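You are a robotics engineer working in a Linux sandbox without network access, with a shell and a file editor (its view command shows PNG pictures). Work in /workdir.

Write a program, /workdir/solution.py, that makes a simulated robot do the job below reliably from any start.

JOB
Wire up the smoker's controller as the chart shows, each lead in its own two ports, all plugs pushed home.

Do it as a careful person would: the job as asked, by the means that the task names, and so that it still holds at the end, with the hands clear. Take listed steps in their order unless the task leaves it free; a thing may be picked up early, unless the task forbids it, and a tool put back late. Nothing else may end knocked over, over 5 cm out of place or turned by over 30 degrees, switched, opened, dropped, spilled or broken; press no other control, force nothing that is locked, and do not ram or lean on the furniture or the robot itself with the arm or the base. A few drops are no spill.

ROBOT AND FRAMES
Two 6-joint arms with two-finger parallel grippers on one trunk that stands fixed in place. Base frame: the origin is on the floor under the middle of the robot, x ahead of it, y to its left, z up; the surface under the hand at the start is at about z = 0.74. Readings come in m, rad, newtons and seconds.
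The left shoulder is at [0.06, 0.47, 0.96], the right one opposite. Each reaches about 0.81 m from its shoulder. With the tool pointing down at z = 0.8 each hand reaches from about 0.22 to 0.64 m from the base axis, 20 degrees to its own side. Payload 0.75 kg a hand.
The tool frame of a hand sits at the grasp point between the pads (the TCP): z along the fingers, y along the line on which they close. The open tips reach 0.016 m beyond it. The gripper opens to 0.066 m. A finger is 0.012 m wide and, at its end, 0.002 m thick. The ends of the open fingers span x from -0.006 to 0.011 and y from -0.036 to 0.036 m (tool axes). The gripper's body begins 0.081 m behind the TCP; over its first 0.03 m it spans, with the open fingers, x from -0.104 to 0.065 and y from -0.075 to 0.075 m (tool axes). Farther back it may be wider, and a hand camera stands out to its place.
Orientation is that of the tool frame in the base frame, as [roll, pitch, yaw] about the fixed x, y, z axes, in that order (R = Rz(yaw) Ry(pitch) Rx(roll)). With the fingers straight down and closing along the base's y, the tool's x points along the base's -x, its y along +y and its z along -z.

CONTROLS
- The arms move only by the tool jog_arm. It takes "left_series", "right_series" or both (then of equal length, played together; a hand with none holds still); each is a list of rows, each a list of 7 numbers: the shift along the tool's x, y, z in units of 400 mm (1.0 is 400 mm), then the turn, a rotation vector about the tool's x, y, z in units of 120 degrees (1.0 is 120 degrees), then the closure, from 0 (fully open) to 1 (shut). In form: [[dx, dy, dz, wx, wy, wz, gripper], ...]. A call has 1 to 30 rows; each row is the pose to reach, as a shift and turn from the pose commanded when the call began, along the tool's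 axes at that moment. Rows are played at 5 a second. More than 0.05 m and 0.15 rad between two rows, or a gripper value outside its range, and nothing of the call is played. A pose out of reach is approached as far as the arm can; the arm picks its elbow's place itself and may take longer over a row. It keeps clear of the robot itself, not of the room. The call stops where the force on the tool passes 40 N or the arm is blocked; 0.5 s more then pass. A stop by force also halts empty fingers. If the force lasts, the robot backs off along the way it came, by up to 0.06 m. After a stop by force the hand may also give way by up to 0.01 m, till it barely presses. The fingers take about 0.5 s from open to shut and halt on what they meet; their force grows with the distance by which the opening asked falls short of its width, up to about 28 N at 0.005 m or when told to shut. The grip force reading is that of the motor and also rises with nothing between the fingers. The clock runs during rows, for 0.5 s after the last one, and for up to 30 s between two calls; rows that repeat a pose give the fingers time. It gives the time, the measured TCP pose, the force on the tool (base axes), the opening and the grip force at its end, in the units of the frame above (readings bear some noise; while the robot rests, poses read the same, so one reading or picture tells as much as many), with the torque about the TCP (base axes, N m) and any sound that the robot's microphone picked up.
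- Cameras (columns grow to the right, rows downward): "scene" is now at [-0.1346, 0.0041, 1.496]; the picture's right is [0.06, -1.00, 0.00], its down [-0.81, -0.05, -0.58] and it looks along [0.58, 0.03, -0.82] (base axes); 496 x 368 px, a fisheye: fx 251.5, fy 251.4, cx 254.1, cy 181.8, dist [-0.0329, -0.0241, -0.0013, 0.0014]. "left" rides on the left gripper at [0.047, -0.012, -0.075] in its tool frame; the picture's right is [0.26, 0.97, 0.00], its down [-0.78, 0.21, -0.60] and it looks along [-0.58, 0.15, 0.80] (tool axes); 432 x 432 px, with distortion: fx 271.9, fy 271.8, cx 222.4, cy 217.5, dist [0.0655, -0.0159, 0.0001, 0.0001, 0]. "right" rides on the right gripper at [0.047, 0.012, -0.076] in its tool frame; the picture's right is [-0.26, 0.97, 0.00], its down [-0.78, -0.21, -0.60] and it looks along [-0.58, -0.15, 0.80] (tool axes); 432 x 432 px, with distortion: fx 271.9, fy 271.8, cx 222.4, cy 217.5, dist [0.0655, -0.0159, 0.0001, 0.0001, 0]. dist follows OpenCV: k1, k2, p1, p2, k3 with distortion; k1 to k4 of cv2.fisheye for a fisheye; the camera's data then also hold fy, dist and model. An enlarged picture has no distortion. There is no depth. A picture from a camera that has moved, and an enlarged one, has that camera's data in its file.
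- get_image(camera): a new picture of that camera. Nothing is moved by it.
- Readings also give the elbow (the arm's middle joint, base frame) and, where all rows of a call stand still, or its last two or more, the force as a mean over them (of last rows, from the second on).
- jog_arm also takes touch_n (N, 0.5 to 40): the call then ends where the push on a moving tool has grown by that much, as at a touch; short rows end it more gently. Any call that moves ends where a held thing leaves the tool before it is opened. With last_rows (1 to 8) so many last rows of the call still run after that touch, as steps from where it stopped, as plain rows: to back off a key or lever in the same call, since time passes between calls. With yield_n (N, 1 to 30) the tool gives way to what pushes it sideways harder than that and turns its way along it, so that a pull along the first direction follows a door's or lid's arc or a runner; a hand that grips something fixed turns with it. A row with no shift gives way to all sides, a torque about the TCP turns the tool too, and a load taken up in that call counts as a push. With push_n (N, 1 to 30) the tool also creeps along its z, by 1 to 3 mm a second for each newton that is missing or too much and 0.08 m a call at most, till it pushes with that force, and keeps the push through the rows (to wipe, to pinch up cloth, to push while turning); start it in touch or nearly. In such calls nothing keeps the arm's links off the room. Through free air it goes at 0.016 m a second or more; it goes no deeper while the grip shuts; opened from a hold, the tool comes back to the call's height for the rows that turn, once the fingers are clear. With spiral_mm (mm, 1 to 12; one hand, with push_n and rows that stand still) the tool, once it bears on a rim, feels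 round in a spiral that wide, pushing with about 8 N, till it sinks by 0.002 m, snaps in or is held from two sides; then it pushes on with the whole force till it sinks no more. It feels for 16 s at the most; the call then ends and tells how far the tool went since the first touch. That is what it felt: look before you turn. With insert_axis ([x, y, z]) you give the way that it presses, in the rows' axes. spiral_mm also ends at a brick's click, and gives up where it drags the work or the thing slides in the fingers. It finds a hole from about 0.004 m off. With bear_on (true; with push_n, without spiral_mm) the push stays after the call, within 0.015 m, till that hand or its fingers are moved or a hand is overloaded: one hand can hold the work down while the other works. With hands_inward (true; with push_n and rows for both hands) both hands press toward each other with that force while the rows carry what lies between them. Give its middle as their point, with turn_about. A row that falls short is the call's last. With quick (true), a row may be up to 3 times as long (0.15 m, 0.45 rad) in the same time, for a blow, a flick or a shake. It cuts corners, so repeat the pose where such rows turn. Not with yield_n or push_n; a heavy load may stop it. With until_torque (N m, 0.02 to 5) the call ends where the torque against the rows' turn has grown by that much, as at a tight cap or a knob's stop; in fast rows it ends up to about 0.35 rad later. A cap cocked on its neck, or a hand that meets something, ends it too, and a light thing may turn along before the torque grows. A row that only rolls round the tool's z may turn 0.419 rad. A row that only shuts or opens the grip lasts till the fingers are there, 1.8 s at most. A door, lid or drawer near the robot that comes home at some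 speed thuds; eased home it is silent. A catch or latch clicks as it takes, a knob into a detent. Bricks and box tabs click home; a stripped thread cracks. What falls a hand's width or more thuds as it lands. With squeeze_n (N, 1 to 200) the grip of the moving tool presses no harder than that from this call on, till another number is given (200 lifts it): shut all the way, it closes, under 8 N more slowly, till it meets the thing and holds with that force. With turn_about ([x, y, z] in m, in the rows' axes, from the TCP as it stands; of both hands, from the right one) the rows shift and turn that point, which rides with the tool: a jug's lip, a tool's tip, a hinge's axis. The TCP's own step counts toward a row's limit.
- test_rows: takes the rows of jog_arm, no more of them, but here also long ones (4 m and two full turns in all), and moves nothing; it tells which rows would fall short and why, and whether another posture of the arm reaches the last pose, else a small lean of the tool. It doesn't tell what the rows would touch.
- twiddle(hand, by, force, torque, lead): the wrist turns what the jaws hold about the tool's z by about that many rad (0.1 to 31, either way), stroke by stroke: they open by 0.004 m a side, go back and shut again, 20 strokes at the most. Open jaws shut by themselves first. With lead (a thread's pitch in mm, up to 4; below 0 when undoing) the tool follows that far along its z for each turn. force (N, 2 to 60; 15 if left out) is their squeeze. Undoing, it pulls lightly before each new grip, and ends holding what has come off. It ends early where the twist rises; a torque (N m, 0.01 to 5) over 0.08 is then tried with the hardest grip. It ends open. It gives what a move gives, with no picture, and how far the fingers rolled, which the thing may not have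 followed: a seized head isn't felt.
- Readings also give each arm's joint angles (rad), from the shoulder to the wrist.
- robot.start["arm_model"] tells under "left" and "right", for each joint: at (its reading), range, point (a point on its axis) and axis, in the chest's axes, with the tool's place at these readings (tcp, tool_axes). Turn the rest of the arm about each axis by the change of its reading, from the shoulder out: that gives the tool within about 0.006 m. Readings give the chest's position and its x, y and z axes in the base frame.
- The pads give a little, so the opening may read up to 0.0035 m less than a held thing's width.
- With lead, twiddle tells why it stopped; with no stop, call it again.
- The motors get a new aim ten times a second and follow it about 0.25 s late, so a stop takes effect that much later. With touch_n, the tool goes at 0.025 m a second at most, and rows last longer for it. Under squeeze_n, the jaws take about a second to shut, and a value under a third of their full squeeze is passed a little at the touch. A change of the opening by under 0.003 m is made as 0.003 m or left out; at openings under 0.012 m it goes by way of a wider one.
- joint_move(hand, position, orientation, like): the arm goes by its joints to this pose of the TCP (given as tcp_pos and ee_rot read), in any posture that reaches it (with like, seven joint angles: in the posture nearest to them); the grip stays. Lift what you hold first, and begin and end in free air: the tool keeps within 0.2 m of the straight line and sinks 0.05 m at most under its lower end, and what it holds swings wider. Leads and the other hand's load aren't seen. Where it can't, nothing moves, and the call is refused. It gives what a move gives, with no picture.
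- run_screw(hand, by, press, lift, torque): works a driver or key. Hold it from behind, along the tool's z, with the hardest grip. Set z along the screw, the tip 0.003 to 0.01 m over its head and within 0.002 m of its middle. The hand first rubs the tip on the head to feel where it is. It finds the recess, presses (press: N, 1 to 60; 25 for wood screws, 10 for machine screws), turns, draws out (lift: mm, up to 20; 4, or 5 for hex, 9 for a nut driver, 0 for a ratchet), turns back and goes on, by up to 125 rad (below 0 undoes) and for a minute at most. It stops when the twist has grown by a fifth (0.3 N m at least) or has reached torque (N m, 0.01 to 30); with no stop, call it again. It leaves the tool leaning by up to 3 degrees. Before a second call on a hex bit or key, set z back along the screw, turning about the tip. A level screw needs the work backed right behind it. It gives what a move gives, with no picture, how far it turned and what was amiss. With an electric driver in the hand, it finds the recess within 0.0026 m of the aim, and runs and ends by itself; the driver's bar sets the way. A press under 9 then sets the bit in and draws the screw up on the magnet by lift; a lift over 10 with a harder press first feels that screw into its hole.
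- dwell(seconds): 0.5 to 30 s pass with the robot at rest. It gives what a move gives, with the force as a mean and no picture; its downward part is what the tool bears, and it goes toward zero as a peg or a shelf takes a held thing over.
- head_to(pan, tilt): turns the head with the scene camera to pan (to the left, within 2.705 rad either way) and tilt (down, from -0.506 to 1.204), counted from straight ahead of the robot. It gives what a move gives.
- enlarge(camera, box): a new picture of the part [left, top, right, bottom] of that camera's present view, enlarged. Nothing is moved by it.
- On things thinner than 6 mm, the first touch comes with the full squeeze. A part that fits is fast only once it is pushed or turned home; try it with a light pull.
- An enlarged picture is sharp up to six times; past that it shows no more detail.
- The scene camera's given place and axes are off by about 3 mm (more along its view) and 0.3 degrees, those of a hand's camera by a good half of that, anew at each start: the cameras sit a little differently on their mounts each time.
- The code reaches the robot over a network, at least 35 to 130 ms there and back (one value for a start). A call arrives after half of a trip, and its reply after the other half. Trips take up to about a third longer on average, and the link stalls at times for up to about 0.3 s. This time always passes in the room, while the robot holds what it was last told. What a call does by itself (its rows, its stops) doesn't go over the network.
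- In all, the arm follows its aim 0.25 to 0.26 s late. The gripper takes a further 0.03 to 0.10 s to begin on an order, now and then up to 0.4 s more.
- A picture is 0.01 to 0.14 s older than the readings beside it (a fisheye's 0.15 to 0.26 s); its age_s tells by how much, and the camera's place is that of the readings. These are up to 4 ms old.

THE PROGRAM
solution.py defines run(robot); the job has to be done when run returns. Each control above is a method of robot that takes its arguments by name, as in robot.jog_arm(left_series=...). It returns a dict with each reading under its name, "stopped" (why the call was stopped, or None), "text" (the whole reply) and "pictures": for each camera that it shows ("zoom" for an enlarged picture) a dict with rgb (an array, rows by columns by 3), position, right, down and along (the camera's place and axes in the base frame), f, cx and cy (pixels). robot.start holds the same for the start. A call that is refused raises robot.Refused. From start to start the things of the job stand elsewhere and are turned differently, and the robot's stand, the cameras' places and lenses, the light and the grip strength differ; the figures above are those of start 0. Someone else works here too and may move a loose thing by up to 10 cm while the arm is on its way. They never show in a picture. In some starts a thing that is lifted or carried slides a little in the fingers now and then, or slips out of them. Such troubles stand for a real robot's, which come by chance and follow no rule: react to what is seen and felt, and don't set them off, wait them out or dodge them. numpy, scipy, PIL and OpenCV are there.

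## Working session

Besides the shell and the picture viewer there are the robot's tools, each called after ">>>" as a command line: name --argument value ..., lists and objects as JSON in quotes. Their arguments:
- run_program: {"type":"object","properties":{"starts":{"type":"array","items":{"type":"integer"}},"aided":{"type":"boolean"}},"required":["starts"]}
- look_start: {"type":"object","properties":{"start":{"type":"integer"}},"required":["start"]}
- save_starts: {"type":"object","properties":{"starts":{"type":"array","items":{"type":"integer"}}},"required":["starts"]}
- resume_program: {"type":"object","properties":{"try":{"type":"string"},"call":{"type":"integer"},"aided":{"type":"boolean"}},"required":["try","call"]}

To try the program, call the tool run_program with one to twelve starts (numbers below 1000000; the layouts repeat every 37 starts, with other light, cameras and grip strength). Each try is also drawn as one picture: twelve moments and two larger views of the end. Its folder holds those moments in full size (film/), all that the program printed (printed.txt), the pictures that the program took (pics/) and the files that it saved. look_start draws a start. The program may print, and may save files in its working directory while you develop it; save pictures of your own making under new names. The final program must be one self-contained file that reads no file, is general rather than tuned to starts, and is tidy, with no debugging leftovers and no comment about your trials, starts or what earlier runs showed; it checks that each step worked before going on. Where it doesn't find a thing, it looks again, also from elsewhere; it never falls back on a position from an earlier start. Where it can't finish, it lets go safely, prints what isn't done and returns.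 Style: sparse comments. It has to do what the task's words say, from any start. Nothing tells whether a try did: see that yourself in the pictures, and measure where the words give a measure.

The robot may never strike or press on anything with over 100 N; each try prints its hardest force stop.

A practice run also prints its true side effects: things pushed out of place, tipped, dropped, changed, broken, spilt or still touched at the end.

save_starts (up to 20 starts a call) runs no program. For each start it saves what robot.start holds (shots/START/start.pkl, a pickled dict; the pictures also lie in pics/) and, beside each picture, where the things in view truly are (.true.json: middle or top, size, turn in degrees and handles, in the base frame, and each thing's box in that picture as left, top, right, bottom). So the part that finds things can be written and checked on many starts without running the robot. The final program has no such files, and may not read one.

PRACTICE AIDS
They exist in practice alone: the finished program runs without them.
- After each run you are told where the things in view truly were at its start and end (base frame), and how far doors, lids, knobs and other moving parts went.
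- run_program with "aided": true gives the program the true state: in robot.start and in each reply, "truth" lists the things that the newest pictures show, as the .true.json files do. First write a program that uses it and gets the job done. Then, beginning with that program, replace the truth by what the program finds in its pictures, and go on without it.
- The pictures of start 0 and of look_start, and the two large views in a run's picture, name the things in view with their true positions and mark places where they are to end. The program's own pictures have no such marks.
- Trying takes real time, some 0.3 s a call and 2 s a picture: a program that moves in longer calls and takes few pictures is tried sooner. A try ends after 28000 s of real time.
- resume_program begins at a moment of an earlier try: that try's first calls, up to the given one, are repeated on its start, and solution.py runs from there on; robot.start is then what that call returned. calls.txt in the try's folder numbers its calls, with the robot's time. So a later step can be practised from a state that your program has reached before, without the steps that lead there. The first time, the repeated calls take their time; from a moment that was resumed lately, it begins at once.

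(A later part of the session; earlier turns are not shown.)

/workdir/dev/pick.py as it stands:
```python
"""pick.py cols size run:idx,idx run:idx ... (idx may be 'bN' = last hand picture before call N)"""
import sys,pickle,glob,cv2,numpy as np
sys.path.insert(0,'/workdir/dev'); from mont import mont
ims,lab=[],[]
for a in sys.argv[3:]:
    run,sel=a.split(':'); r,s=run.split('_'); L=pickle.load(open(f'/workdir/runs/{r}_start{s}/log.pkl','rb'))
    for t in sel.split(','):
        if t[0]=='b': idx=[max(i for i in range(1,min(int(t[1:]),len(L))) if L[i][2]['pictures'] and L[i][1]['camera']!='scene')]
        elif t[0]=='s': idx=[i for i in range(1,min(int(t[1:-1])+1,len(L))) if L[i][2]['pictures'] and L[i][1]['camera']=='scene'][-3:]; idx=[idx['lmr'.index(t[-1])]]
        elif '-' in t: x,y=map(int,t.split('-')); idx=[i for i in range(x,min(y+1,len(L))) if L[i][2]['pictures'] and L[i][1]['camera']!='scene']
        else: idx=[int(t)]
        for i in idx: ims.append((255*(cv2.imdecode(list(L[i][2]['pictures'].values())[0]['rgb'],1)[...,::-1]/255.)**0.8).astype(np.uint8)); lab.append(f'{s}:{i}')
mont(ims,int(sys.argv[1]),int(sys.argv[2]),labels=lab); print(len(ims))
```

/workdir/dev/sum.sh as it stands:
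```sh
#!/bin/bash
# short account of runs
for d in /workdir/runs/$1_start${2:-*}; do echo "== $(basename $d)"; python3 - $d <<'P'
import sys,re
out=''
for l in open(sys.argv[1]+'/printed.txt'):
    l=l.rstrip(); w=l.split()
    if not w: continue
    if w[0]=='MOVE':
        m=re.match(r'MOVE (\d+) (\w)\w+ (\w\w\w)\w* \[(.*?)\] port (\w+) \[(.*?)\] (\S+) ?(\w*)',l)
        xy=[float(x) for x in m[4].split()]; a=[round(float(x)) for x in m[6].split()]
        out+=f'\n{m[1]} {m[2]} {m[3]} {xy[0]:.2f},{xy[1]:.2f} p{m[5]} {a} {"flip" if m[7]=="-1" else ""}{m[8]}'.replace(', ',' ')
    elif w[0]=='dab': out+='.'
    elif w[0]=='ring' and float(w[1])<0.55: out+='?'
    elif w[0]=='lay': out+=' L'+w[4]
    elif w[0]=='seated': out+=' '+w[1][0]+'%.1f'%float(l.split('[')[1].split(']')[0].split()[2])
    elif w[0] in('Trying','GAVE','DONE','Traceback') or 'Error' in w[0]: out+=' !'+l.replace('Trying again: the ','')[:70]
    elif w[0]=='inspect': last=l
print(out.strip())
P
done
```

>>> run_program --starts '[111,112,113,114,115,116,117,118,119,120,121,122]'

```text
start 111: the program ran to its end; ended at 1048 s after 788 calls; force stops 0; side effects: none; picture: runs/034_start111/film.png
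truly, at the start (base frame, m): red lead middle [0.466, 0.259, 0.748]; red plug middle [0.433, 0.097, 0.747], turned 165.0 degrees; orange lead middle [0.439, -0.231, 0.743]; orange plug middle [0.442, -0.065, 0.747], turned 9.0 degrees; orange plug middle [0.436, -0.396, 0.747], turned 2.0 degrees; purple lead middle [0.316, 0.189, 0.743]; purple plug middle [0.335, 0.354, 0.747], turned 3.0 degrees; purple plug middle [0.296, 0.025, 0.747], turned -4.0 degrees; yellow lead middle [0.413, 0.101, 0.743]; yellow plug middle [0.395, -0.066, 0.747], turned -3.0 degrees; green lead middle [0.316, -0.326, 0.745]; green plug middle [0.294, -0.158, 0.747], turned 5.0 degrees; green plug middle [0.33, -0.495, 0.747], turned -177.0 degrees; blue lead middle [0.321, -0.226, 0.75]; blue plug middle [0.327, -0.059, 0.747], turned -4.0 degrees; blue plug middle [0.325, -0.392, 0.748], turned -167.0 degrees
truly, at the end (base frame, m): red lead middle [0.512, 0.153, 0.839]; red plug middle [0.516, 0.014, 0.815], turned -36.0 degrees; orange lead middle [0.516, 0.141, 0.858]; orange plug middle [0.503, 0.195, 0.797], turned -3.0 degrees; purple lead middle [0.515, 0.056, 0.846]; purple plug middle [0.504, 0.12, 0.798], turned -161.0 degrees; yellow lead middle [0.53, -0.117, 0.882]; yellow plug middle [0.516, -0.022, 0.812], turned -7.0 degrees; yellow plug middle [0.503, -0.2, 0.795], turned 139.0 degrees; green lead middle [0.499, -0.229, 0.847]; green plug middle [0.503, -0.275, 0.795], turned -28.0 degrees; green plug middle [0.516, -0.128, 0.813], turned -172.0 degrees; blue lead middle [0.513, -0.232, 0.829]; blue plug middle [0.517, -0.095, 0.816], turned 42.0 degrees; blue plug middle [0.503, -0.347, 0.799], turned -149.0 degrees
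] [ 0.2 -1. 25.2] 
 in hand 1 0.7 [ 3.8 -0.1 10.7] [-0.1 36.6] 0.0137
  push 12 [-0.5653 -0.0617 -0.7994] [ 8.2 4.2 15.4] snap
 stands 0.8812 [ 0.129 -0.0079 -0.3905]
 seated True [ 0.129 -0.0079 -0.3905] [-0.0013 0.0022 -1.  ]
MARK 785 t 1046
inspect 2:0.79/0.3 0:0.61/0.6 1:0.85/-0.6 9:0.86/-0.4 7:0.86/-0.2 6:0.86/-0.6 10:0.78/1.2 11:0.81/-0.3 8:0.86/-0.5 5:0.62/1.1 4:0.73/-0.4 3:0.81/-0.4
DONE

start 112: the program ran to its end; ended at 797 s after 580 calls; force stops 0; side effects: none; picture: runs/034_start112/film.png
truly, at the start (base frame, m): red lead middle [0.454, 0.293, 0.743]; red plug middle [0.472, 0.459, 0.747], turned 1.0 degrees; red plug middle [0.466, 0.128, 0.747], turned 2.0 degrees; orange lead middle [0.413, -0.256, 0.743]; orange plug middle [0.441, -0.093, 0.747], turned 1.0 degrees; orange plug middle [0.378, -0.417, 0.747], turned -2.0 degrees; purple lead middle [0.333, 0.245, 0.743]; purple plug middle [0.352, 0.41, 0.747], turned 3.0 degrees; yellow lead middle [0.369, 0.176, 0.743]; yellow plug middle [0.409, 0.339, 0.747], turned -4.0 degrees; yellow plug middle [0.328, 0.013, 0.747], turned -11.0 degrees; green lead middle [0.3, -0.257, 0.743]; green plug middle [0.284, -0.09, 0.747], turned 9.0 degrees; green plug middle [0.315, -0.425, 0.747], turned 12.0 degrees; blue lead middle [0.42, -0.226, 0.744]; blue plug middle [0.373, -0.067, 0.747], turned -164.0 degrees
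truly, at the end (base frame, m): red lead middle [0.507, 0.153, 0.839]; red plug middle [0.516, 0.013, 0.814], turned -37.0 degrees; orange lead middle [0.512, 0.145, 0.881]; orange plug middle [0.503, 0.195, 0.797], turned 24.0 degrees; purple lead middle [0.511, 0.044, 0.831]; purple plug middle [0.504, 0.12, 0.798], turned -158.0 degrees; yellow lead middle [0.536, -0.111, 0.851]; yellow plug middle [0.503, -0.2, 0.795], turned 168.0 degrees; yellow plug middle [0.516, -0.022, 0.812], turned 153.0 degrees; green lead middle [0.5, -0.227, 0.847]; green plug middle [0.503, -0.275, 0.795], turned -35.0 degrees; green plug middle [0.516, -0.128, 0.812], turned -168.0 degrees; blue lead middle [0.506, -0.224, 0.851]; blue plug middle [0.503, -0.349, 0.798], turned -27.0 degrees
4 0.4 6.2] [ 3.  2.3 12. ] 
  push 11 [-0.5 0.3 4.3] [ 2.7 0.1 17.9] 
  push 15 [-0.9954 0.9468 0.0348] [ 1.3 6.6 20.4] snap
 stands 0.6188 [-1.2644 0.0438 -0.0624]
 seated True [-1.2644 0.0438 -0.0624] [ 0.0015 -0.0314 -0.9995]
MARK 577 t 796
inspect 2:0.68/0.4 1:0.86/-0.7 0:0.64/0.4 11:0.83/-0.3 10:0.83/-1.6 8:0.87/-0.6 9:0.85/-0.7 6:0.63/-0.3 7:0.77/-0.4 4:0.70/0.0 5:0.79/0.3 3:0.81/-0.2
DONE

start 113: the program ran to its end; ended at 910 s after 681 calls; force stops 0; side effects: none; picture: runs/034_start113/film.png
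truly, at the start (base frame, m): red lead middle [0.355, 0.235, 0.743]; red plug middle [0.355, 0.401, 0.747], turned 4.0 degrees; red plug middle [0.355, 0.069, 0.747], turned 6.0 degrees; orange lead middle [0.458, -0.281, 0.744]; orange plug middle [0.411, -0.122, 0.748], turned -150.0 degrees; purple lead middle [0.414, 0.349, 0.743]; purple plug middle [0.426, 0.184, 0.747], turned 8.0 degrees; yellow lead middle [0.456, 0.254, 0.743]; yellow plug middle [0.449, 0.422, 0.747], turned 0.0 degrees; yellow plug middle [0.437, 0.086, 0.747], turned 0.0 degrees; green lead middle [0.299, -0.166, 0.743]; green plug middle [0.314, -0.334, 0.747], turned 13.0 degrees; blue lead middle [0.405, -0.213, 0.743]; blue plug middle [0.449, -0.053, 0.747], turned -11.0 degrees; blue plug middle [0.359, -0.373, 0.747], turned -3.0 degrees
truly, at the end (base frame, m): red lead middle [0.51, 0.194, 0.84]; red plug middle [0.503, 0.319, 0.798], turned -151.0 degrees; orange lead middle [0.511, 0.2, 0.849]; purple lead middle [0.507, 0.102, 0.826]; purple plug middle [0.516, -0.007, 0.814], turned -54.0 degrees; yellow lead middle [0.517, -0.078, 0.883]; yellow plug middle [0.503, -0.15, 0.795], turned 174.0 degrees; green lead middle [0.505, -0.176, 0.84]; green plug middle [0.503, -0.225, 0.795], turned -32.0 degrees; green plug middle [0.516, -0.078, 0.812], turned -157.0 degrees; blue lead middle [0.507, -0.181, 0.841]; blue plug middle [0.516, -0.044, 0.815], turned 157.0 degrees; blue plug middle [0.503, -0.298, 0.798], turned 158.0 degrees
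[ 4.9 1.3 22.1] 
 in hand 1 0.7 [ 3.5 -0.3 12.2] [ 0.5 27.4] 0.0136
  push 12 [-0.0196 -0.7448 -0.5977] [ 0.6 -1.3 19.4] snap
 stands 0.8812 [ 0.1168 -0.1215 -0.5077]
 seated True [ 0.1168 -0.1215 -0.5077] [-0.0005 -0.0004 -1.  ]
MARK 678 t 908
inspect 0:0.74/0.3 2:0.54/-0.4 1:0.86/-0.2 11:0.80/-0.3 7:0.75/1.1 9:0.85/-0.7 10:0.74/-1.1 6:0.51/0.5 8:0.86/-0.3 4:0.64/0.1 5:0.63/0.7 3:0.84/-0.2
DONE

start 114: the program ran to its end; ended at 1927 s after 1168 calls; force stops 1, the hardest at 40 N; side effects: none; picture: runs/034_start114/film.png
truly, at the start (base frame, m): red lead middle [0.352, 0.2, 0.743]; red plug middle [0.345, 0.366, 0.747], turned 6.0 degrees; red plug middle [0.358, 0.034, 0.747], turned 9.0 degrees; orange lead middle [0.429, -0.185, 0.743]; orange plug middle [0.449, -0.02, 0.748], turned -177.0 degrees; orange plug middle [0.409, -0.349, 0.747], turned -6.0 degrees; purple lead middle [0.425, 0.069, 0.743]; purple plug middle [0.396, 0.232, 0.747], turned -170.0 degrees; purple plug middle [0.459, -0.093, 0.747], turned 17.0 degrees; yellow lead middle [0.445, 0.229, 0.743]; yellow plug middle [0.456, 0.061, 0.747], turned 7.0 degrees; green lead middle [0.28, -0.237, 0.743]; green plug middle [0.263, -0.07, 0.747], turned 9.0 degrees; green plug middle [0.296, -0.405, 0.747], turned 13.0 degrees; blue lead middle [0.374, -0.307, 0.743]; blue plug middle [0.322, -0.149, 0.747], turned 20.0 degrees
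truly, at the end (base frame, m): red lead middle [0.513, 0.151, 0.837]; red plug middle [0.516, 0.013, 0.814], turned -7.0 degrees; orange lead middle [0.513, 0.145, 0.882]; orange plug middle [0.503, 0.195, 0.797], turned 20.0 degrees; orange plug middle [0.516, 0.047, 0.814], turned -161.0 degrees; purple lead middle [0.504, 0.046, 0.838]; purple plug middle [0.502, 0.12, 0.798], turned 34.0 degrees; purple plug middle [0.515, -0.057, 0.814], turned 27.0 degrees; yellow lead middle [0.506, -0.122, 0.828]; yellow plug middle [0.516, -0.023, 0.812], turned -10.0 degrees; yellow plug middle [0.503, -0.2, 0.795], turned 158.0 degrees; green lead middle [0.488, -0.23, 0.843]; green plug middle [0.516, -0.129, 0.821], turned 75.0 degrees; green plug middle [0.502, -0.275, 0.797], turned 135.0 degrees; blue lead middle [0.512, -0.222, 0.842]; blue plug middle [0.503, -0.349, 0.798], turned -15.0 degrees
y gre0:0.503/-0.273/6/0.56,0.488/-0.279/-144/0.48
options gre:25.4
MOVE 1161 right green [ 0.488 -0.2787] port None [-20. -30.  0.  0.] 1 
 sight 3 0.5625 [ 0.509 -0.2735 0.7957] [-0.9873 -0.0556 0.149 ]
Trying again: the green plug lies otherwise than it seemed.
GAVE UP too many tries failed
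Not done: the green plug is not home in its box.
Not done: the green plug is not home in the controller.

start 115: the program ran to its end; ended at 824 s after 582 calls; force stops 0; side effects: none; picture: runs/034_start115/film.png
truly, at the start (base frame, m): red lead middle [0.429, 0.305, 0.749]; red plug middle [0.391, 0.467, 0.747], turned -164.0 degrees; red plug middle [0.465, 0.142, 0.747], turned 10.0 degrees; orange lead middle [0.449, -0.272, 0.743]; orange plug middle [0.393, -0.116, 0.748], turned -149.0 degrees; purple lead middle [0.324, 0.233, 0.743]; purple plug middle [0.304, 0.397, 0.747], turned 6.0 degrees; purple plug middle [0.38, 0.082, 0.747], turned 31.0 degrees; yellow lead middle [0.379, 0.24, 0.744]; yellow plug middle [0.44, 0.397, 0.747], turned -20.0 degrees; yellow plug middle [0.302, 0.09, 0.748], turned 162.0 degrees; green lead middle [0.397, -0.174, 0.743]; green plug middle [0.4, -0.006, 0.747], turned 4.0 degrees; green plug middle [0.393, -0.342, 0.747], turned 6.0 degrees; blue lead middle [0.3, -0.229, 0.743]; blue plug middle [0.317, -0.064, 0.747], turned -4.0 degrees
truly, at the end (base frame, m): red lead middle [0.518, 0.188, 0.829]; red plug middle [0.503, 0.319, 0.798], turned 0.0 degrees; orange lead middle [0.537, 0.175, 0.869]; purple lead middle [0.51, 0.1, 0.837]; purple plug middle [0.516, -0.007, 0.814], turned -24.0 degrees; yellow lead middle [0.535, -0.059, 0.85]; yellow plug middle [0.503, -0.15, 0.795], turned 169.0 degrees; yellow plug middle [0.516, 0.027, 0.812], turned 158.0 degrees; green lead middle [0.5, -0.178, 0.852]; green plug middle [0.503, -0.225, 0.795], turned -29.0 degrees; green plug middle [0.516, -0.078, 0.812], turned -145.0 degrees; blue lead middle [0.511, -0.181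, 0.838]; blue plug middle [0.503, -0.298, 0.798], turned 153.0 degrees
0.1 5.1] [ 3.9 -1.1 12. ] 
  push 11 [-0.7 -0.1 3. ] [ 3.4 0.5 20.7] 
  push 15 [-1.5208 -0.0273 -0.8786] [ 3.5 3.2 22.7] snap
 stands 0.8938 [-0.7604 0.2314 -0.0236]
 seated True [-0.7604 0.2314 -0.0236] [ 0.0124 0.0027 -0.9999]
MARK 579 t 822
inspect 0:0.74/0.8 2:0.70/0.8 1:0.84/0.0 10:0.68/-0.1 11:0.79/-0.6 7:0.85/0.9 8:0.86/-0.6 9:0.78/-0.4 6:0.67/-0.3 5:0.61/0.2 4:0.69/-0.6 3:0.85/-0.9
DONE

start 116: the program ran to its end; ended at 996 s after 667 calls; force stops 0; side effects: none; picture: runs/034_start116/film.png
truly, at the start (base frame, m): red lead middle [0.361, 0.234, 0.743]; red plug middle [0.342, 0.399, 0.747], turned 11.0 degrees; red plug middle [0.38, 0.07, 0.747], turned 13.0 degrees; orange lead middle [0.456, -0.303, 0.743]; orange plug middle [0.43, -0.137, 0.747], turned 16.0 degrees; purple lead middle [0.279, 0.161, 0.743]; purple plug middle [0.288, 0.327, 0.747], turned 7.0 degrees; yellow lead middle [0.429, 0.132, 0.743]; yellow plug middle [0.398, 0.297, 0.747], turned 21.0 degrees; green lead middle [0.273, -0.311, 0.743]; green plug middle [0.258, -0.144, 0.747], turned 9.0 degrees; green plug middle [0.286, -0.479, 0.747], turned 12.0 degrees; blue lead middle [0.374, -0.176, 0.743]; blue plug middle [0.408, -0.014, 0.747], turned -10.0 degrees; blue plug middle [0.338, -0.338, 0.747], turned 143.0 degrees
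truly, at the end (base frame, m): red lead middle [0.515, 0.149, 0.832]; red plug middle [0.516, 0.012, 0.814], turned 17.0 degrees; orange lead middle [0.543, 0.134, 0.854]; purple lead middle [0.512, 0.043, 0.829]; yellow lead middle [0.497, -0.123, 0.856]; yellow plug middle [0.516, -0.023, 0.812], turned -25.0 degrees; yellow plug middle [0.503, -0.2, 0.795], turned -154.0 degrees; green lead middle [0.508, -0.184, 0.883]; green plug middle [0.516, -0.128, 0.812], turned 14.0 degrees; green plug middle [0.503, -0.275, 0.795], turned -132.0 degrees; blue lead middle [0.506, -0.231, 0.839]; blue plug middle [0.516, -0.094, 0.815], turned 148.0 degrees; blue plug middle [0.503, -0.348, 0.798], turned 154.0 degrees

 dab [0. 0.] [ 0.4 -0.4 -2.4]
  push 7 [ 0.1 -0.4 4.8] [-1.8 6.6 12.6] 
  push 11 [-0.5583 -0.2793 0.1332] [ 2.3 2.5 16.4] snap
 stands 0.625 [ 0.0757 -0.1017 0.0436]
 seated True [ 0.0757 -0.1017 0.0436] [-0.0011 -0.0091 -1.  ]
MARK 664 t 994
inspect 2:0.67/0.3 0:0.64/1.3 1:0.85/0.1 11:0.67/-0.1 10:0.69/-1.2 8:0.87/-0.2 9:0.82/-0.2 6:0.63/0.1 7:0.79/-0.2 4:0.82/-0.4 5:0.72/0.5 3:0.81/-0.6
DONE

start 117: the program ran to its end; ended at 836 s after 572 calls; force stops 0; side effects: none; picture: runs/034_start117/film.png
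truly, at the start (base frame, m): red lead middle [0.291, 0.159, 0.743]; red plug middle [0.297, -0.007, 0.747], turned 10.0 degrees; orange lead middle [0.374, -0.225, 0.743]; orange plug middle [0.403, -0.062, 0.747], turned 0.0 degrees; orange plug middle [0.345, -0.388, 0.747], turned -7.0 degrees; purple lead middle [0.324, 0.248, 0.743]; purple plug middle [0.384, 0.094, 0.747], turned 25.0 degrees; yellow lead middle [0.36, 0.084, 0.743]; yellow plug middle [0.371, 0.252, 0.747], turned 1.0 degrees; yellow plug middle [0.352, -0.083, 0.747], turned -1.0 degrees; green lead middle [0.231, -0.198, 0.743]; green plug middle [0.242, -0.366, 0.747], turned 11.0 degrees; blue lead middle [0.278, -0.304, 0.743]; blue plug middle [0.292, -0.139, 0.747], turned -3.0 degrees; blue plug middle [0.263, -0.469, 0.747], turned 159.0 degrees; wiring chart middle [0.709, -0.013, 0.873], turned -87.0 degrees
truly, at the end (base frame, m): red lead middle [0.471, 0.095, 0.845]; red plug middle [0.453, 0.219, 0.797], turned 124.0 degrees; orange lead middle [0.468, 0.094, 0.882]; orange plug middle [0.453, 0.145, 0.797], turned 5.0 degrees; purple lead middle [0.453, -0.002, 0.834]; purple plug middle [0.466, -0.107, 0.814], turned 8.0 degrees; yellow lead middle [0.457, -0.169, 0.828]; yellow plug middle [0.466, -0.072, 0.812], turned -19.0 degrees; yellow plug middle [0.453, -0.25, 0.795], turned 177.0 degrees; green lead middle [0.46, -0.271, 0.823]; green plug middle [0.466, -0.178, 0.812], turned -167.0 degrees; green plug middle [0.453, -0.325, 0.795], turned 143.0 degrees; blue lead middle [0.465, -0.272, 0.847]; blue plug middle [0.453, -0.399, 0.798], turned -25.0 degrees
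0.6 8.6] [6.4 3.7 8.5] 
  push 11 [ 0.3 -0.9 3.6] [ 4.8 3.1 13.9] 
  push 15 [-0.4858 -0.8013 -1.5142] [ 4.3 -0.8 21.2] snap
 stands 0.7125 [ 0.1241 -0.5148 -0.6706]
 seated True [ 0.1241 -0.5148 -0.6706] [ 0.0131 0.0071 -0.9999]
MARK 569 t 834
inspect 0:0.81/-0.0 1:0.79/-0.0 2:0.63/0.3 10:0.72/-0.4 7:0.72/0.1 6:0.62/0.1 9:0.84/-0.3 11:0.73/-0.1 8:0.82/0.2 5:0.74/0.5 4:0.61/-1.1 3:0.78/-0.4
DONE

start 118: the program ran to its end; ended at 873 s after 578 calls; force stops 0; side effects: none; picture: runs/034_start118/film.png
truly, at the start (base frame, m): red lead middle [0.375, 0.204, 0.743]; red plug middle [0.368, 0.37, 0.747], turned 6.0 degrees; red plug middle [0.38, 0.039, 0.747], turned 9.0 degrees; orange lead middle [0.386, -0.323, 0.743]; orange plug middle [0.358, -0.156, 0.747], turned 13.0 degrees; orange plug middle [0.42, -0.486, 0.747], turned -174.0 degrees; purple lead middle [0.26, 0.216, 0.743]; purple plug middle [0.259, 0.382, 0.747], turned 10.0 degrees; yellow lead middle [0.309, 0.129, 0.743]; yellow plug middle [0.329, 0.296, 0.747], turned 3.0 degrees; yellow plug middle [0.288, -0.037, 0.747], turned -4.0 degrees; blue lead middle [0.26, -0.201, 0.743]; wiring chart middle [0.749, -0.131, 0.873], turned -84.0 degrees
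truly, at the end (base frame, m): red lead middle [0.461, 0.091, 0.851]; red plug middle [0.466, -0.037, 0.814], turned 161.0 degrees; orange lead middle [0.466, 0.058, 0.834]; orange plug middle [0.467, -0.002, 0.815], turned -9.0 degrees; purple lead middle [0.467, -0.006, 0.835]; yellow lead middle [0.492, -0.157, 0.848]; yellow plug middle [0.453, -0.25, 0.795], turned 133.0 degrees; yellow plug middle [0.466, -0.073, 0.812], turned 146.0 degrees; green lead middle [0.461, -0.273, 0.831]; green plug middle [0.466, -0.178, 0.812], turned 137.0 degrees; green plug middle [0.453, -0.325, 0.795], turned -177.0 degrees; blue lead middle [0.456, -0.28, 0.841]; blue plug middle [0.453, -0.398, 0.798], turned 161.0 degrees
.5 6.3] [ 7.4 -10.8  9.6] 
  push 11 [0.2 0.3 4.6] [ 3.3 -1.7 15.5] 
  push 15 [-0.3066 0.8482 0.2609] [ 4.9 -4.8 19.1] snap
 stands 0.675 [ 0.2289 0.0503 -0.2741]
 seated True [ 0.2289 0.0503 -0.2741] [-0.0076 -0.0289 -0.9996]
MARK 575 t 872
inspect 1:0.81/-0.5 2:0.79/-0.1 0:0.75/-0.3 11:0.83/-0.1 10:0.82/-1.4 8:0.83/-0.7 6:0.54/0.4 9:0.86/0.4 7:0.86/-0.4 4:0.65/-0.4 5:0.74/0.7 3:0.82/-1.1
DONE

start 119: the program ran to its end; ended at 812 s after 573 calls; force stops 0; side effects: none; picture: runs/034_start119/film.png
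truly, at the start (base frame, m): red lead middle [0.348, 0.24, 0.744]; red plug middle [0.31, 0.402, 0.747], turned -179.0 degrees; red plug middle [0.411, 0.086, 0.747], turned 23.0 degrees; orange lead middle [0.358, -0.118, 0.743]; orange plug middle [0.313, 0.041, 0.747], turned 25.0 degrees; orange plug middle [0.402, -0.278, 0.747], turned 19.0 degrees; purple lead middle [0.242, 0.256, 0.743]; purple plug middle [0.226, 0.421, 0.747], turned 16.0 degrees; purple plug middle [0.259, 0.092, 0.747], turned 9.0 degrees; yellow lead middle [0.365, 0.225, 0.743]; yellow plug middle [0.379, 0.391, 0.747], turned 1.0 degrees; yellow plug middle [0.352, 0.059, 0.747], turned 1.0 degrees; green lead middle [0.242, -0.173, 0.743]; green plug middle [0.269, -0.008, 0.747], turned -6.0 degrees; green plug middle [0.214, -0.339, 0.747], turned -2.0 degrees; blue lead middle [0.348, -0.294, 0.743]
truly, at the end (base frame, m): red lead middle [0.47, 0.188, 0.84]; red plug middle [0.453, 0.319, 0.798], turned 180.0 degrees; orange lead middle [0.456, 0.18, 0.824]; orange plug middle [0.466, 0.097, 0.814], turned 24.0 degrees; purple lead middle [0.463, 0.098, 0.832]; purple plug middle [0.454, 0.17, 0.797], turned -156.0 degrees; yellow lead middle [0.488, -0.055, 0.849]; yellow plug middle [0.453, -0.15, 0.795], turned 115.0 degrees; yellow plug middle [0.466, 0.027, 0.812], turned 171.0 degrees; green lead middle [0.448, -0.178, 0.847]; green plug middle [0.453, -0.225, 0.795], turned -42.0 degrees; green plug middle [0.466, -0.078, 0.812], turned -173.0 degrees; blue lead middle [0.458, -0.174, 0.852]; blue plug middle [0.453, -0.299, 0.797], turned -25.0 degrees
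7 [-0.9 -0.5 5.9] [ 2.7 -1.7 10. ] 
  push 11 [-0.9 -0.3 4.8] [ 4.  1.9 17.8] 
  push 15 [-2.2 -0.3 -0.1] [ 6.3 -0.9 19.5] snap
 stands 0.8875 [-0.921 -0.1359 0.259 ]
 seated True [-0.921 -0.1359 0.259 ] [ 0.0094 -0.0206 -0.9997]
MARK 570 t 810
inspect 0:0.76/0.3 2:0.61/0.4 1:0.84/-0.3 11:0.82/-0.5 10:0.80/-1.3 7:0.79/0.1 8:0.86/-0.7 9:0.84/-1.1 6:0.72/-0.9 4:0.69/0.0 5:0.80/0.0 3:0.87/-0.4
DONE

start 120: the program ran to its end; ended at 771 s after 547 calls; force stops 0; side effects: none; picture: runs/034_start120/film.png
truly, at the start (base frame, m): red lead middle [0.354, 0.153, 0.743]; red plug middle [0.373, 0.318, 0.747], turned -3.0 degrees; red plug middle [0.334, -0.011, 0.747], turned 0.0 degrees; orange lead middle [0.448, -0.258, 0.744]; orange plug middle [0.466, -0.092, 0.747], turned 0.0 degrees; orange plug middle [0.456, -0.423, 0.747], turned 157.0 degrees; purple lead middle [0.304, 0.211, 0.743]; purple plug middle [0.336, 0.373, 0.747], turned -1.0 degrees; yellow lead middle [0.42, 0.231, 0.743]; yellow plug middle [0.427, 0.399, 0.747], turned 8.0 degrees; yellow plug middle [0.413, 0.063, 0.747], turned 1.0 degrees; green lead middle [0.298, -0.262, 0.743]; green plug middle [0.292, -0.094, 0.747], turned 6.0 degrees; green plug middle [0.302, -0.43, 0.747], turned 9.0 degrees; blue lead middle [0.444, -0.344, 0.743]; blue plug middle [0.459, -0.179, 0.747], turned -3.0 degrees
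truly, at the end (base frame, m): red lead middle [0.513, 0.151, 0.837]; red plug middle [0.516, 0.014, 0.815], turned 19.0 degrees; orange lead middle [0.516, 0.136, 0.851]; orange plug middle [0.503, 0.195, 0.797], turned 40.0 degrees; purple lead middle [0.516, 0.046, 0.837]; yellow lead middle [0.538, -0.118, 0.877]; yellow plug middle [0.503, -0.2, 0.795], turned 156.0 degrees; green lead middle [0.502, -0.228, 0.841]; green plug middle [0.503, -0.275, 0.795], turned -26.0 degrees; green plug middle [0.516, -0.128, 0.812], turned -173.0 degrees; blue lead middle [0.505, -0.23, 0.842]; blue plug middle [0.503, -0.347, 0.798], turned 167.0 degrees
6 0.4 5.6] [ 6.8 -5.7 10. ] 
  push 11 [-0.7 0.5 3.9] [ 5. -3. 17.6] 
  push 15 [-1.8151 0.2437 -0.1845] [ 3.4 1.4 22.8] snap
 stands 0.8313 [-1.4467 0.1051 0.3169]
 seated True [-1.4467 0.1051 0.3169] [ 0.0183 -0.0115 -0.9998]
MARK 544 t 769
inspect 2:0.70/0.2 0:0.67/0.2 1:0.85/-0.9 11:0.83/-0.3 8:0.87/-0.4 10:0.84/-1.4 9:0.78/-0.5 7:0.80/-0.1 6:0.73/-0.4 4:0.72/-0.4 3:0.81/-0.6 5:0.63/0.6
DONE

start 121: the program ran to its end; ended at 850 s after 553 calls; force stops 0; side effects: wc green lead a on the floor; wc green lead b on the floor; picture: runs/034_start121/film.png
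truly, at the start (base frame, m): red lead middle [0.415, 0.211, 0.743]; red plug middle [0.459, 0.371, 0.747], turned -9.0 degrees; red plug middle [0.37, 0.052, 0.747], turned -12.0 degrees; orange lead middle [0.412, -0.271, 0.743]; orange plug middle [0.423, -0.105, 0.747], turned 6.0 degrees; orange plug middle [0.402, -0.436, 0.747], turned 0.0 degrees; purple lead middle [0.332, 0.19, 0.743]; purple plug middle [0.377, 0.349, 0.747], turned -5.0 degrees; purple plug middle [0.287, 0.031, 0.747], turned -12.0 degrees; yellow lead middle [0.365, 0.15, 0.75]; yellow plug middle [0.332, 0.315, 0.747], turned -179.0 degrees; yellow plug middle [0.391, -0.016, 0.747], turned 11.0 degrees; green lead middle [0.297, -0.308, 0.744]; green plug middle [0.27, -0.471, 0.747], turned 178.0 degrees; blue lead middle [0.325, -0.204, 0.744]; blue plug middle [0.327, -0.038, 0.747], turned -179.0 degrees
truly, at the end (base frame, m): red lead middle [0.512, 0.151, 0.839]; red plug middle [0.516, 0.014, 0.815], turned 48.0 degrees; orange lead middle [0.553, 0.121, 0.856]; orange plug middle [0.516, 0.047, 0.814], turned 20.0 degrees; orange plug middle [0.503, 0.195, 0.797], turned 43.0 degrees; purple lead middle [0.518, 0.031, 0.85]; purple plug middle [0.516, -0.057, 0.815], turned 123.0 degrees; yellow lead middle [0.504, -0.117, 0.886]; yellow plug middle [0.516, -0.022, 0.812], turned -20.0 degrees; yellow plug middle [0.503, -0.2, 0.795], turned 154.0 degrees; blue lead middle [0.508, -0.219, 0.846]; blue plug middle [0.503, -0.35, 0.797], turned 4.0 degrees; blue plug middle [0.516, -0.093, 0.814], turned -152.0 degrees
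5 5:0.78/-0.4 3:0.82/-0.9
survey
options
survey
options
survey
options
survey
options
survey
options
survey
options
survey yel0:0.524/-0.224/-42/0.60
options
survey
options
survey
options
survey
options
survey
options
survey
options
survey
options
GAVE UP no way was found to take what is left
Not done: the green plug is not home in its box.
Not done: the green plug is not home in the controller.

start 122: the program ran to its end; ended at 980 s after 676 calls; force stops 0; side effects: none; picture: runs/034_start122/film.png
truly, at the start (base frame, m): red lead middle [0.422, 0.119, 0.744]; red plug middle [0.417, 0.284, 0.747], turned 2.0 degrees; red plug middle [0.426, -0.047, 0.748], turned -163.0 degrees; orange lead middle [0.492, -0.284, 0.743]; orange plug middle [0.516, -0.122, 0.747], turned -4.0 degrees; orange plug middle [0.419, -0.431, 0.747], turned 129.0 degrees; purple lead middle [0.337, 0.138, 0.743]; purple plug middle [0.326, 0.303, 0.747], turned 14.0 degrees; purple plug middle [0.348, -0.027, 0.747], turned 7.0 degrees; yellow lead middle [0.443, 0.027, 0.743]; yellow plug middle [0.495, 0.187, 0.747], turned -11.0 degrees; yellow plug middle [0.39, -0.132, 0.747], turned -14.0 degrees; green lead middle [0.337, -0.313, 0.743]; green plug middle [0.324, -0.146, 0.747], turned 8.0 degrees; green plug middle [0.349, -0.481, 0.747], turned 11.0 degrees; blue lead middle [0.5, -0.383, 0.745]
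truly, at the end (base frame, m): red lead middle [0.573, 0.042, 0.843]; red plug middle [0.566, -0.087, 0.815], turned 152.0 degrees; orange lead middle [0.558, 0.069, 0.838]; orange plug middle [0.553, 0.095, 0.797], turned 145.0 degrees; purple lead middle [0.599, -0.069, 0.86]; purple plug middle [0.566, -0.158, 0.814], turned 172.0 degrees; yellow lead middle [0.567, -0.213, 0.824]; yellow plug middle [0.566, -0.123, 0.812], turned -135.0 degrees; yellow plug middle [0.553, -0.3, 0.795], turned 159.0 degrees; green lead middle [0.548, -0.327, 0.844]; green plug middle [0.553, -0.375, 0.795], turned -25.0 degrees; green plug middle [0.566, -0.228, 0.812], turned 170.0 degrees; blue lead middle [0.558, -0.323, 0.852]; blue plug middle [0.553, -0.449, 0.798], turned -13.0 degrees
[-0.1 0.7 5.2] [ 6. -4.  8.7] 
  push 11 [-0.1 0.3 3.3] [10. -5.1 14.9] 
  push 15 [-0.7561 0.9453 -0.7697] [ 7.5 -2.9 21. ] snap
 stands 0.6312 [-1.1895 1.1084 -0.1286]
 seated True [-1.1895 1.1084 -0.1286] [-0.008 -0.0594 -0.9982]
MARK 673 t 978
inspect 2:0.84/0.1 0:0.34/0.5 1:0.74/0.0 11:0.62/-0.0 10:0.58/0.4 8:0.84/0.0 9:0.70/0.1 7:0.86/0.2 6:0.84/-0.5 4:0.66/-0.2 5:0.75/0.3 3:0.79/-0.3
DONE
```

```bash
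cd /workdir; dev/sum.sh 034 114; dev/sum.sh 034 121; grep -E "^survey|^MOVE|^options|seeking| lay " runs/034_start121/printed.txt | cut -c1-330 | head -24
```

```text
== 034_start114
63 r gre 0.30,-0.40 p4 [40 0 -40 20]  L0.17. T-0.8
98 r gre 0.39,-0.38 p11 [32 -15 0 0] . !right arm stopped in row 4 (right hand): the held thing left the tool;
130 r gre 0.50,-0.27 p4 [40 0 -40 20] UNPLUG !green plug is not seen in the fingers.
169 r gre 0.52,-0.13 p4 [24 0 -40 20]  !green plug lies otherwise than it seemed.
191 r gre 0.52,-0.13 p4 [24 -15 -40 20]  !green plug lies otherwise than it seemed.
199 r blu 0.32,-0.15 p5 [40 0 -20 40]  L0.17. T-0.3
238 r blu 0.43,-0.59 p10 [40 0 0 0] . T-0.3
272 l red 0.35,0.37 p0 [40 0 20 -40]  L0.17. T0.3
307 l red 0.41,0.39 p7 [32 30 -10 0] . T-0.2
344 l yel 0.45,0.41 p8 [32 0 -20 40]  L0.17. T-0.3
380 r yel 0.34,-0.16 p3 [24 15 0 0] . T-0.1
417 r ora 0.42,-0.35 p6 [32 0 20 -30]  L0.17. T-0.3
451 l ora 0.31,0.16 p1 [32 0 0 0] . T0.2
488 l pur 0.40,0.23 p2 [40 0 30 -30]  L0.17.. T-0.3
533 l pur 0.42,0.24 pNone [0 0 0 0] 
556 l pur 0.28,0.12 p9 [40 0 -20 0] .. T-0.4
597 r gre 0.51,-0.28 pNone [0 15 0 0]  !green plug is not in plain view where it was.
608 r gre 0.51,-0.28 pNone [20 -15 0 0] flip !green plug is not in plain view where it was.
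619 r gre 0.51,-0.28 pNone [-20 0 0 0]  !green plug lies otherwise than it seemed.
650 r gre 0.49,-0.28 pNone [0 0 0 0]  !green plug lies otherwise than it seemed.
661 r gre 0.51,-0.28 pNone [0 15 0 0]  !green plug is not in plain view where it was.
672 r gre 0.51,-0.28 pNone [20 -15 0 0] flip !green plug is not in plain view where it was.
683 r gre 0.51,-0.28 pNone [-20 30 0 0]  !green plug has moved.
696 r gre 0.51,-0.28 pNone [0 -30 0 0] flip !green plug is not in plain view where it was.
707 r gre 0.51,-0.28 pNone [20 0 0 0] flip !green plug is not in plain view where it was.
718 r gre 0.51,-0.28 pNone [-20 15 0 0]  !green plug has moved.
731 r gre 0.51,-0.28 pNone [0 -15 0 0]  !green plug lies otherwise than it seemed.
742 r gre 0.51,-0.28 pNone [20 30 0 0] flip !green plug is not in plain view where it was.
753 r gre 0.51,-0.28 pNone [-20 -30 0 0]  !green plug lies otherwise than it seemed.
764 r gre 0.51,-0.28 pNone [0 0 0 0]  !green plug lies otherwise than it seemed.
775 r gre 0.51,-0.28 pNone [20 15 0 0] flip !green plug is not in plain view where it was.
786 r gre 0.51,-0.28 pNone [-20 -15 0 0]  !green plug has moved.
799 r gre 0.51,-0.28 pNone [0 45 0 0]  !green plug is not in plain view where it was.
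810 r gre 0.51,-0.28 pNone [20 -45 0 0] flip !green plug is not in plain view where it was.
821 r gre 0.51,-0.28 pNone [-20 30 0 0]  !green plug lies otherwise than it seemed.
832 r gre 0.51,-0.28 pNone [0 0 0 0]  !green plug lies otherwise than it seemed.
843 r gre 0.51,-0.28 pNone [20 -30 0 0] flip !green plug is not in plain view where it was.
854 r gre 0.51,-0.28 pNone [-20 15 0 0]  !green plug has moved.
887 r gre 0.49,-0.28 p11 [24 15 -20 40]  !green plug is not in plain view where it was.
918 r gre 0.50,-0.27 p11 [24 -15 -20 40]  !green plug is not in plain view where it was.
950 r gre 0.50,-0.27 p4 [24 45 -20 40]  !green plug is not in plain view where it was.
975 r gre 0.52,-0.14 pNone [0 15 0 0]  !green plug is not in plain view where it was.
1006 r gre 0.49,-0.28 pNone [-20 0 0 0]  !green plug lies otherwise than it seemed.
1037 r gre 0.49,-0.28 pNone [20 -15 0 0]  !green plug is not in plain view where it was.
1068 r gre 0.49,-0.28 pNone [0 15 0 0]  !green plug lies otherwise than it seemed.
1099 r gre 0.50,-0.27 p11 [24 -45 -20 40]  !green plug is not in plain view where it was.
1130 r gre 0.49,-0.28 pNone [20 30 0 0] flip !green plug is not in plain view where it was.
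1161 r gre 0.49,-0.28 pNone [-20 -30 0 0]  !green plug lies otherwise than it seemed. !GAVE UP too many tries failed
== 034_start121
63 l red 0.46,0.38 p0 [32 0 0 -60]  L0.17. T0.2
102 l red 0.47,0.42 p7 [32 15 -10 0] . T-0.6
138 l pur 0.29,0.03 p2 [40 0 -60 0]  L0.17. T-0.2
176 l pur 0.37,0.07 pNone [0 0 0 0] 
198 l pur 0.30,0.12 p9 [32 0 -30 0] .. T0.0
239 r ora 0.43,-0.10 p6 [32 0 20 -30]  L0.17. T-0.3
274 l ora 0.44,0.12 pNone [0 0 0 0] 
295 l ora 0.34,0.10 p1 [24 15 0 0] . T-0.2
331 r blu 0.33,-0.37 p10 [32 0 20 -30]  L0.17. T-0.7
365 r blu 0.32,0.03 p5 [32 -30 -20 0] . T-0.0
429 l yel 0.38,0.27 p8 [40 0 -20 40]  L0.17... T0.1
481 r yel 0.37,-0.20 p3 [32 30 0 0] . T-0.1 !GAVE UP no way was found to take what is left
survey red1:0.465/0.378/72/0.93,0.375/0.055/-102/0.85 ora0:0.428/-0.103/84/0.92,0.407/-0.435/-90/0.91 yel0:0.338/0.318/96/0.93,0.396/-0.012/-78/0.93 gre1:0.275/-0.468/-90/0.95,0.315/-0.147/96/0.94 blu1:0.332/-0.036/90/0.95,0.328/-0.368/-90/0.94 pur1:0.291/0.033/-108/0.94,0.384/0.356/72/0.94
options red:6.0 ora:14.1 yel:16.7 gre:10.1 blu:12.9 pur:7.3
MOVE 63 left red [0.4646 0.378 ] port 0 [ 32.  0.  0. -60.] 1 
 lay 45 30 0 0.17 51 64
survey red0:0.470/0.418/150/0.87 ora0:0.428/-0.103/84/0.92,0.407/-0.435/-90/0.91 yel0:0.395/-0.012/-78/0.93,0.337/0.317/96/0.93 gre1:0.275/-0.468/-90/0.95,0.315/-0.147/96/0.94 blu1:0.332/-0.036/90/0.95,0.328/-0.368/-90/0.94 pur1:0.291/0.033/-108/0.94,0.384/0.356/72/0.94
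options red:-8.0 ora:13.6 yel:16.7 gre:10.1 blu:12.9 pur:7.3
MOVE 102 left red [0.4696 0.418 ] port 7 [ 32. 15. -10.  0.] 1 
survey ora0:0.428/-0.103/84/0.92,0.407/-0.435/-90/0.91 yel0:0.395/-0.012/-78/0.93,0.337/0.317/96/0.93 gre1:0.275/-0.468/-90/0.95,0.315/-0.147/96/0.94 blu1:0.332/-0.036/90/0.95,0.328/-0.368/-90/0.94 pur1:0.291/0.033/-108/0.94,0.384/0.356/72/0.94
options ora:13.7 yel:16.8 gre:10.1 blu:12.9 pur:6.3
MOVE 138 left purple [0.2906 0.033 ] port 2 [ 40.  0. -60.  0.] 1 
 lay 45 30 0 0.17 50 54
survey ora0:0.428/-0.103/84/0.92,0.407/-0.435/-90/0.91 yel1:0.404/-0.066/-84/0.93,0.375/0.269/96/0.93 gre1:0.275/-0.468/-90/0.95,0.315/-0.147/96/0.94 blu1:0.332/-0.036/90/0.95,0.328/-0.368/-90/0.94 pur0:0.374/0.074/174/0.91
options ora:1.8 yel:13.5 gre:10.2 blu:6.5 pur:-2.9
MOVE 176 left purple [0.3736 0.074 ] port None [0. 0. 0. 0.] 1 
survey ora0:0.428/-0.103/84/0.92,0.407/-0.435/-90/0.91 yel1:0.405/-0.066/-84/0.93,0.376/0.269/96/0.93 gre1:0.275/-0.468/-90/0.95,0.315/-0.147/96/0.94 blu1:0.332/-0.036/90/0.95,0.328/-0.368/-90/0.94 pur0:0.297/0.116/156/0.93
options ora:2.3 yel:14.5 gre:10.1 blu:6.4 pur:-8.5
MOVE 198 left purple [0.2966 0.116 ] port 9 [ 32.  0. -30.  0.] 1 
survey ora0:0.428/-0.103/84/0.92,0.407/-0.435/-90/0.91 yel0:0.405/-0.066/-84/0.93,0.376/0.269/96/0.93 gre1:0.275/-0.468/-90/0.95,0.315/-0.147/96/0.94 blu1:0.332/-0.036/90/0.95,0.328/-0.368/-90/0.94
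options ora:1.8 yel:9.6 gre:10.1 blu:6.4
MOVE 239 right orange [ 0.4276 -0.103 ] port 6 [ 32.  0. 20. -30.] 1 
 lay None 30 0 0.17 24 12
survey ora2:0.443/0.123/-162/0.92 yel0:0.405/-0.066/-84/0.93,0.376/0.269/96/0.93 gre1:0.275/-0.468/-90/0.95,0.315/-0.147/96/0.94 blu1:0.332/-0.036/90/0.95,0.328/-0.368/-90/0.94
options ora:-5.3 yel:9.6 gre:8.5 blu:6.4
MOVE 274 left orange [0.4426 0.123 ] port None [0. 0. 0. 0.] 1 
```

```bash
cd /workdir; awk '/MOVE 274/,/MOVE 429/' runs/034_start121/printed.txt | grep -v "^survey$\|^options$" | cut -c1-260 | head -70; grep "{'" runs/034_start121/printed.txt | cut -c1-60; python3 dev/pick.py 3 440 034_121:s331m,s331r,s365m,s365r,b345,b375
```

```text
MOVE 274 left orange [0.4426 0.123 ] port None [0. 0. 0. 0.] 1 
 sight 3 0.8875 [0.4388 0.1228 0.7557] [-0.7166 -0.3265 -0.6164]
 sight 3 0.8562 [0.4393 0.1226 0.7571] [-0.6641 -0.2909 -0.6888]
 sight 2 0.8063 [0.4383 0.1223 0.7567] [-0.6829 -0.3139 -0.6596]
 down [0. 0. 0.] 0.034 [ 0.9531 -0.6321 -0.1341] [-7.5 10.6 5.4]
 in hand 1 0.575 [ 4.1 0.4 10.6] [0.5344 1.8468] 0.0135
 set down 0.4829 [0.2993 0.0899 0.7475] [-0.9831 0.1828 -0.  ]
MARK 290 t 460
inspect 0:0.63/0.1 2:0.67/-1.0 7:0.86/0.0 9:0.83/-0.9 6:0.78/-0.4
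survey ora1:0.345/0.095/-162/0.91 yel1:0.405/-0.066/-84/0.93,0.376/0.269/96/0.93 gre1:0.275/-0.468/-90/0.95,0.315/-0.147/96/0.94 blu1:0.332/-0.036/90/0.95,0.328/-0.368/-90/0.94
options ora:-7.6 yel:13.6 gre:8.5 blu:6.5
MOVE 295 left orange [0.3446 0.095 ] port 1 [24. 15. 0. 0.] 1 
 sight 2 0.8875 [0.3472 0.0951 0.7474] [-0.9588 -0.2837 -0.0147]
 sight 2 0.8875 [0.3471 0.0951 0.7478] [-0.9588 -0.2839 -0.0144]
 sight 3 0.8875 [0.3469 0.0951 0.7479] [-0.9587 -0.2841 -0.0137]
 down [24. 15. 0.] 0.0372 [ 1.4857 -1.0423 -1.1878] [10.9 -9.1 -7.4]
 in hand 1 0.6062 [ 5.3 0.3 11.1] [-0.5 24. ] 0.0138
 bring 0.13 0.5 32
 in hand 1 0.625 [ 5.3 0.3 11.6] [ 0.1 19.4] 0.0138
 ring 0.9679 [-0.2658 -0.6425 -0.7511]
 ring 0.9149 [-0.8294 -0.6814 -0.3458]
 in hand 1 0.6438 [ 5.2 0.3 11.6] [ 0.1 19.5] 0.0138
 dab [0. 0.] [ 1.401 -0.044 -1.0472]
  push 7 [0.8 0.4 5.5] [ 6. -5.1 10.5] 
  push 11 [0.7 0.7 3.6] [ 4.1 -1.6 18.2] 
  push 15 [-0.6703 0.5361 -0.7876] [ 3.7 -3.1 22.1] snap
 stands 0.8938 [-0.817 -0.0003 -0.229 ]
 seated True [-0.817 -0.0003 -0.229 ] [ 0.0116 -0.0022 -0.9999]
MARK 326 t 510
inspect 0:0.62/0.1 2:0.78/-0.9 1:0.83/-0.7 7:0.86/0.1 9:0.84/-0.8 6:0.79/-0.4
survey yel0:0.405/-0.066/-84/0.93,0.376/0.269/96/0.93 gre1:0.275/-0.468/-90/0.95,0.315/-0.147/96/0.94 blu1:0.332/-0.036/90/0.95,0.328/-0.368/-90/0.94
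options yel:9.6 gre:8.5 blu:6.4
MOVE 331 right blue [ 0.3276 -0.368 ] port 10 [ 32.  0. 20. -30.] 1 
 sight 2 0.8875 [ 0.3266 -0.3648 0.747 ] [ 0.0006 -0.9998 -0.0182]
 sight 2 0.8875 [ 0.3268 -0.3646 0.7471] [ 0.0015 -0.9999 -0.0148]
 sight 2 0.8875 [ 0.3269 -0.3646 0.7478] [ 0.0026 -0.9997 -0.0227]
 down [32. 0. 0.] 0.034 [-0.2335 0.2645 0.2932] [1.7 3.3 4.8]
 in hand 1 0.7438 [ 4.  0.3 11.2] [ 1. 31.4] 0.0138
 lay None 30 0 0.17 23 14
 in hand 1 0.8187 [ 3.8 0.3 11.5] [ 0.3 32.2] 0.0138
 ring 0.9594 [-1.4523 0.08  0.6709]
 ring 0.9568 [-0.2568 0.3407 0.2731]
 in hand 1 0.8187 [ 3.9 0.3 11.4] [ 0.2 32.5] 0.0138
 dab [0. 0.] [ 0.8367 0.4997 -1.8235]
  push 7 [0.3 0. 5. ] [ 2.3 -1.2 12.5] 
  push 11 [0.2 0.1 3. ] [ 1.8 -1.8 15.1] 
  push 15 [-0.4609 -0.2657 -1.4179] [ 1.5 -1.2 22. ] snap
 stands 0.6188 [ 0.6004 -0.1269 -0.6575]
 seated True [ 0.6004 -0.1269 -0.6575] [-0.0062 -0.0007 -1.  ]
MARK 360 t 561
inspect 0:0.62/0.1 2:0.78/-0.9 1:0.83/-0.7 7:0.86/0.1 9:0.74/-0.9 6:0.78/-0.4 10:0.75/-1.1
survey yel1:0.404/-0.065/-84/0.92,0.375/0.269/96/0.92 blu0:0.317/0.032/174/0.92
options yel:4.5 blu:-6.9
MOVE 365 right blue [0.3166 0.032 ] port 5 [ 32. -30. -20.  0.] 1 
 sight 2 0.8812 [0.3197 0.0329 0.7471] [-0.9918 0.1267 -0.0135]
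 sight 2 0.8875 [0.3196 0.033 0.7472] [-0.9919 0.1262 -0.0177]
 sight 2 0.8875 [0.3201 0.0329 0.7482] [-0.992  0.1243 -0.0224]
 down [ 32. -30.  0.] 0.0421 [ 0.0673 0.259 -0.45 ] [12.8 18.5 -6.7]
 in hand 7 0.5875 [11.3 0.5 14.9] [ 1.5 31.9] 0.0138
 bring 0.13 0.5 30
 in hand 1 0.8562 [11.  0.3 15.8] [ 0.6 32.6] 0.0135
 ring 0.7932 [-1.236  0.2295 0.  ]
 ring 0.9668 [-0.5798 -0.1201 -0.575 ]
 in hand 1 0.8688 [11.  0.3 15.9] [ 0.8 31.8] 0.0135
 dab [0. 0.] [ 0.6 -0.4 -2.6]
  push 7 [ 0.5 -0.1 3.8] [ 5.6 2.5 12. ] 
  push 11 [-0.4851 -0.0067 -1.3437] [ 0.7 -1.3 17.7] snap
 stands 0.8812 [ 0.1807 -0.1459 -0.0241]
 seated True [ 0.1807 -0.1459 -0.0241] [ 0.016 -0.0105 -0.9998]
MARK 395 t 608
[ 0.5076 -0.0366] {'orange': [1, 6], 'red': [0, 7], 'yellow'
6
```

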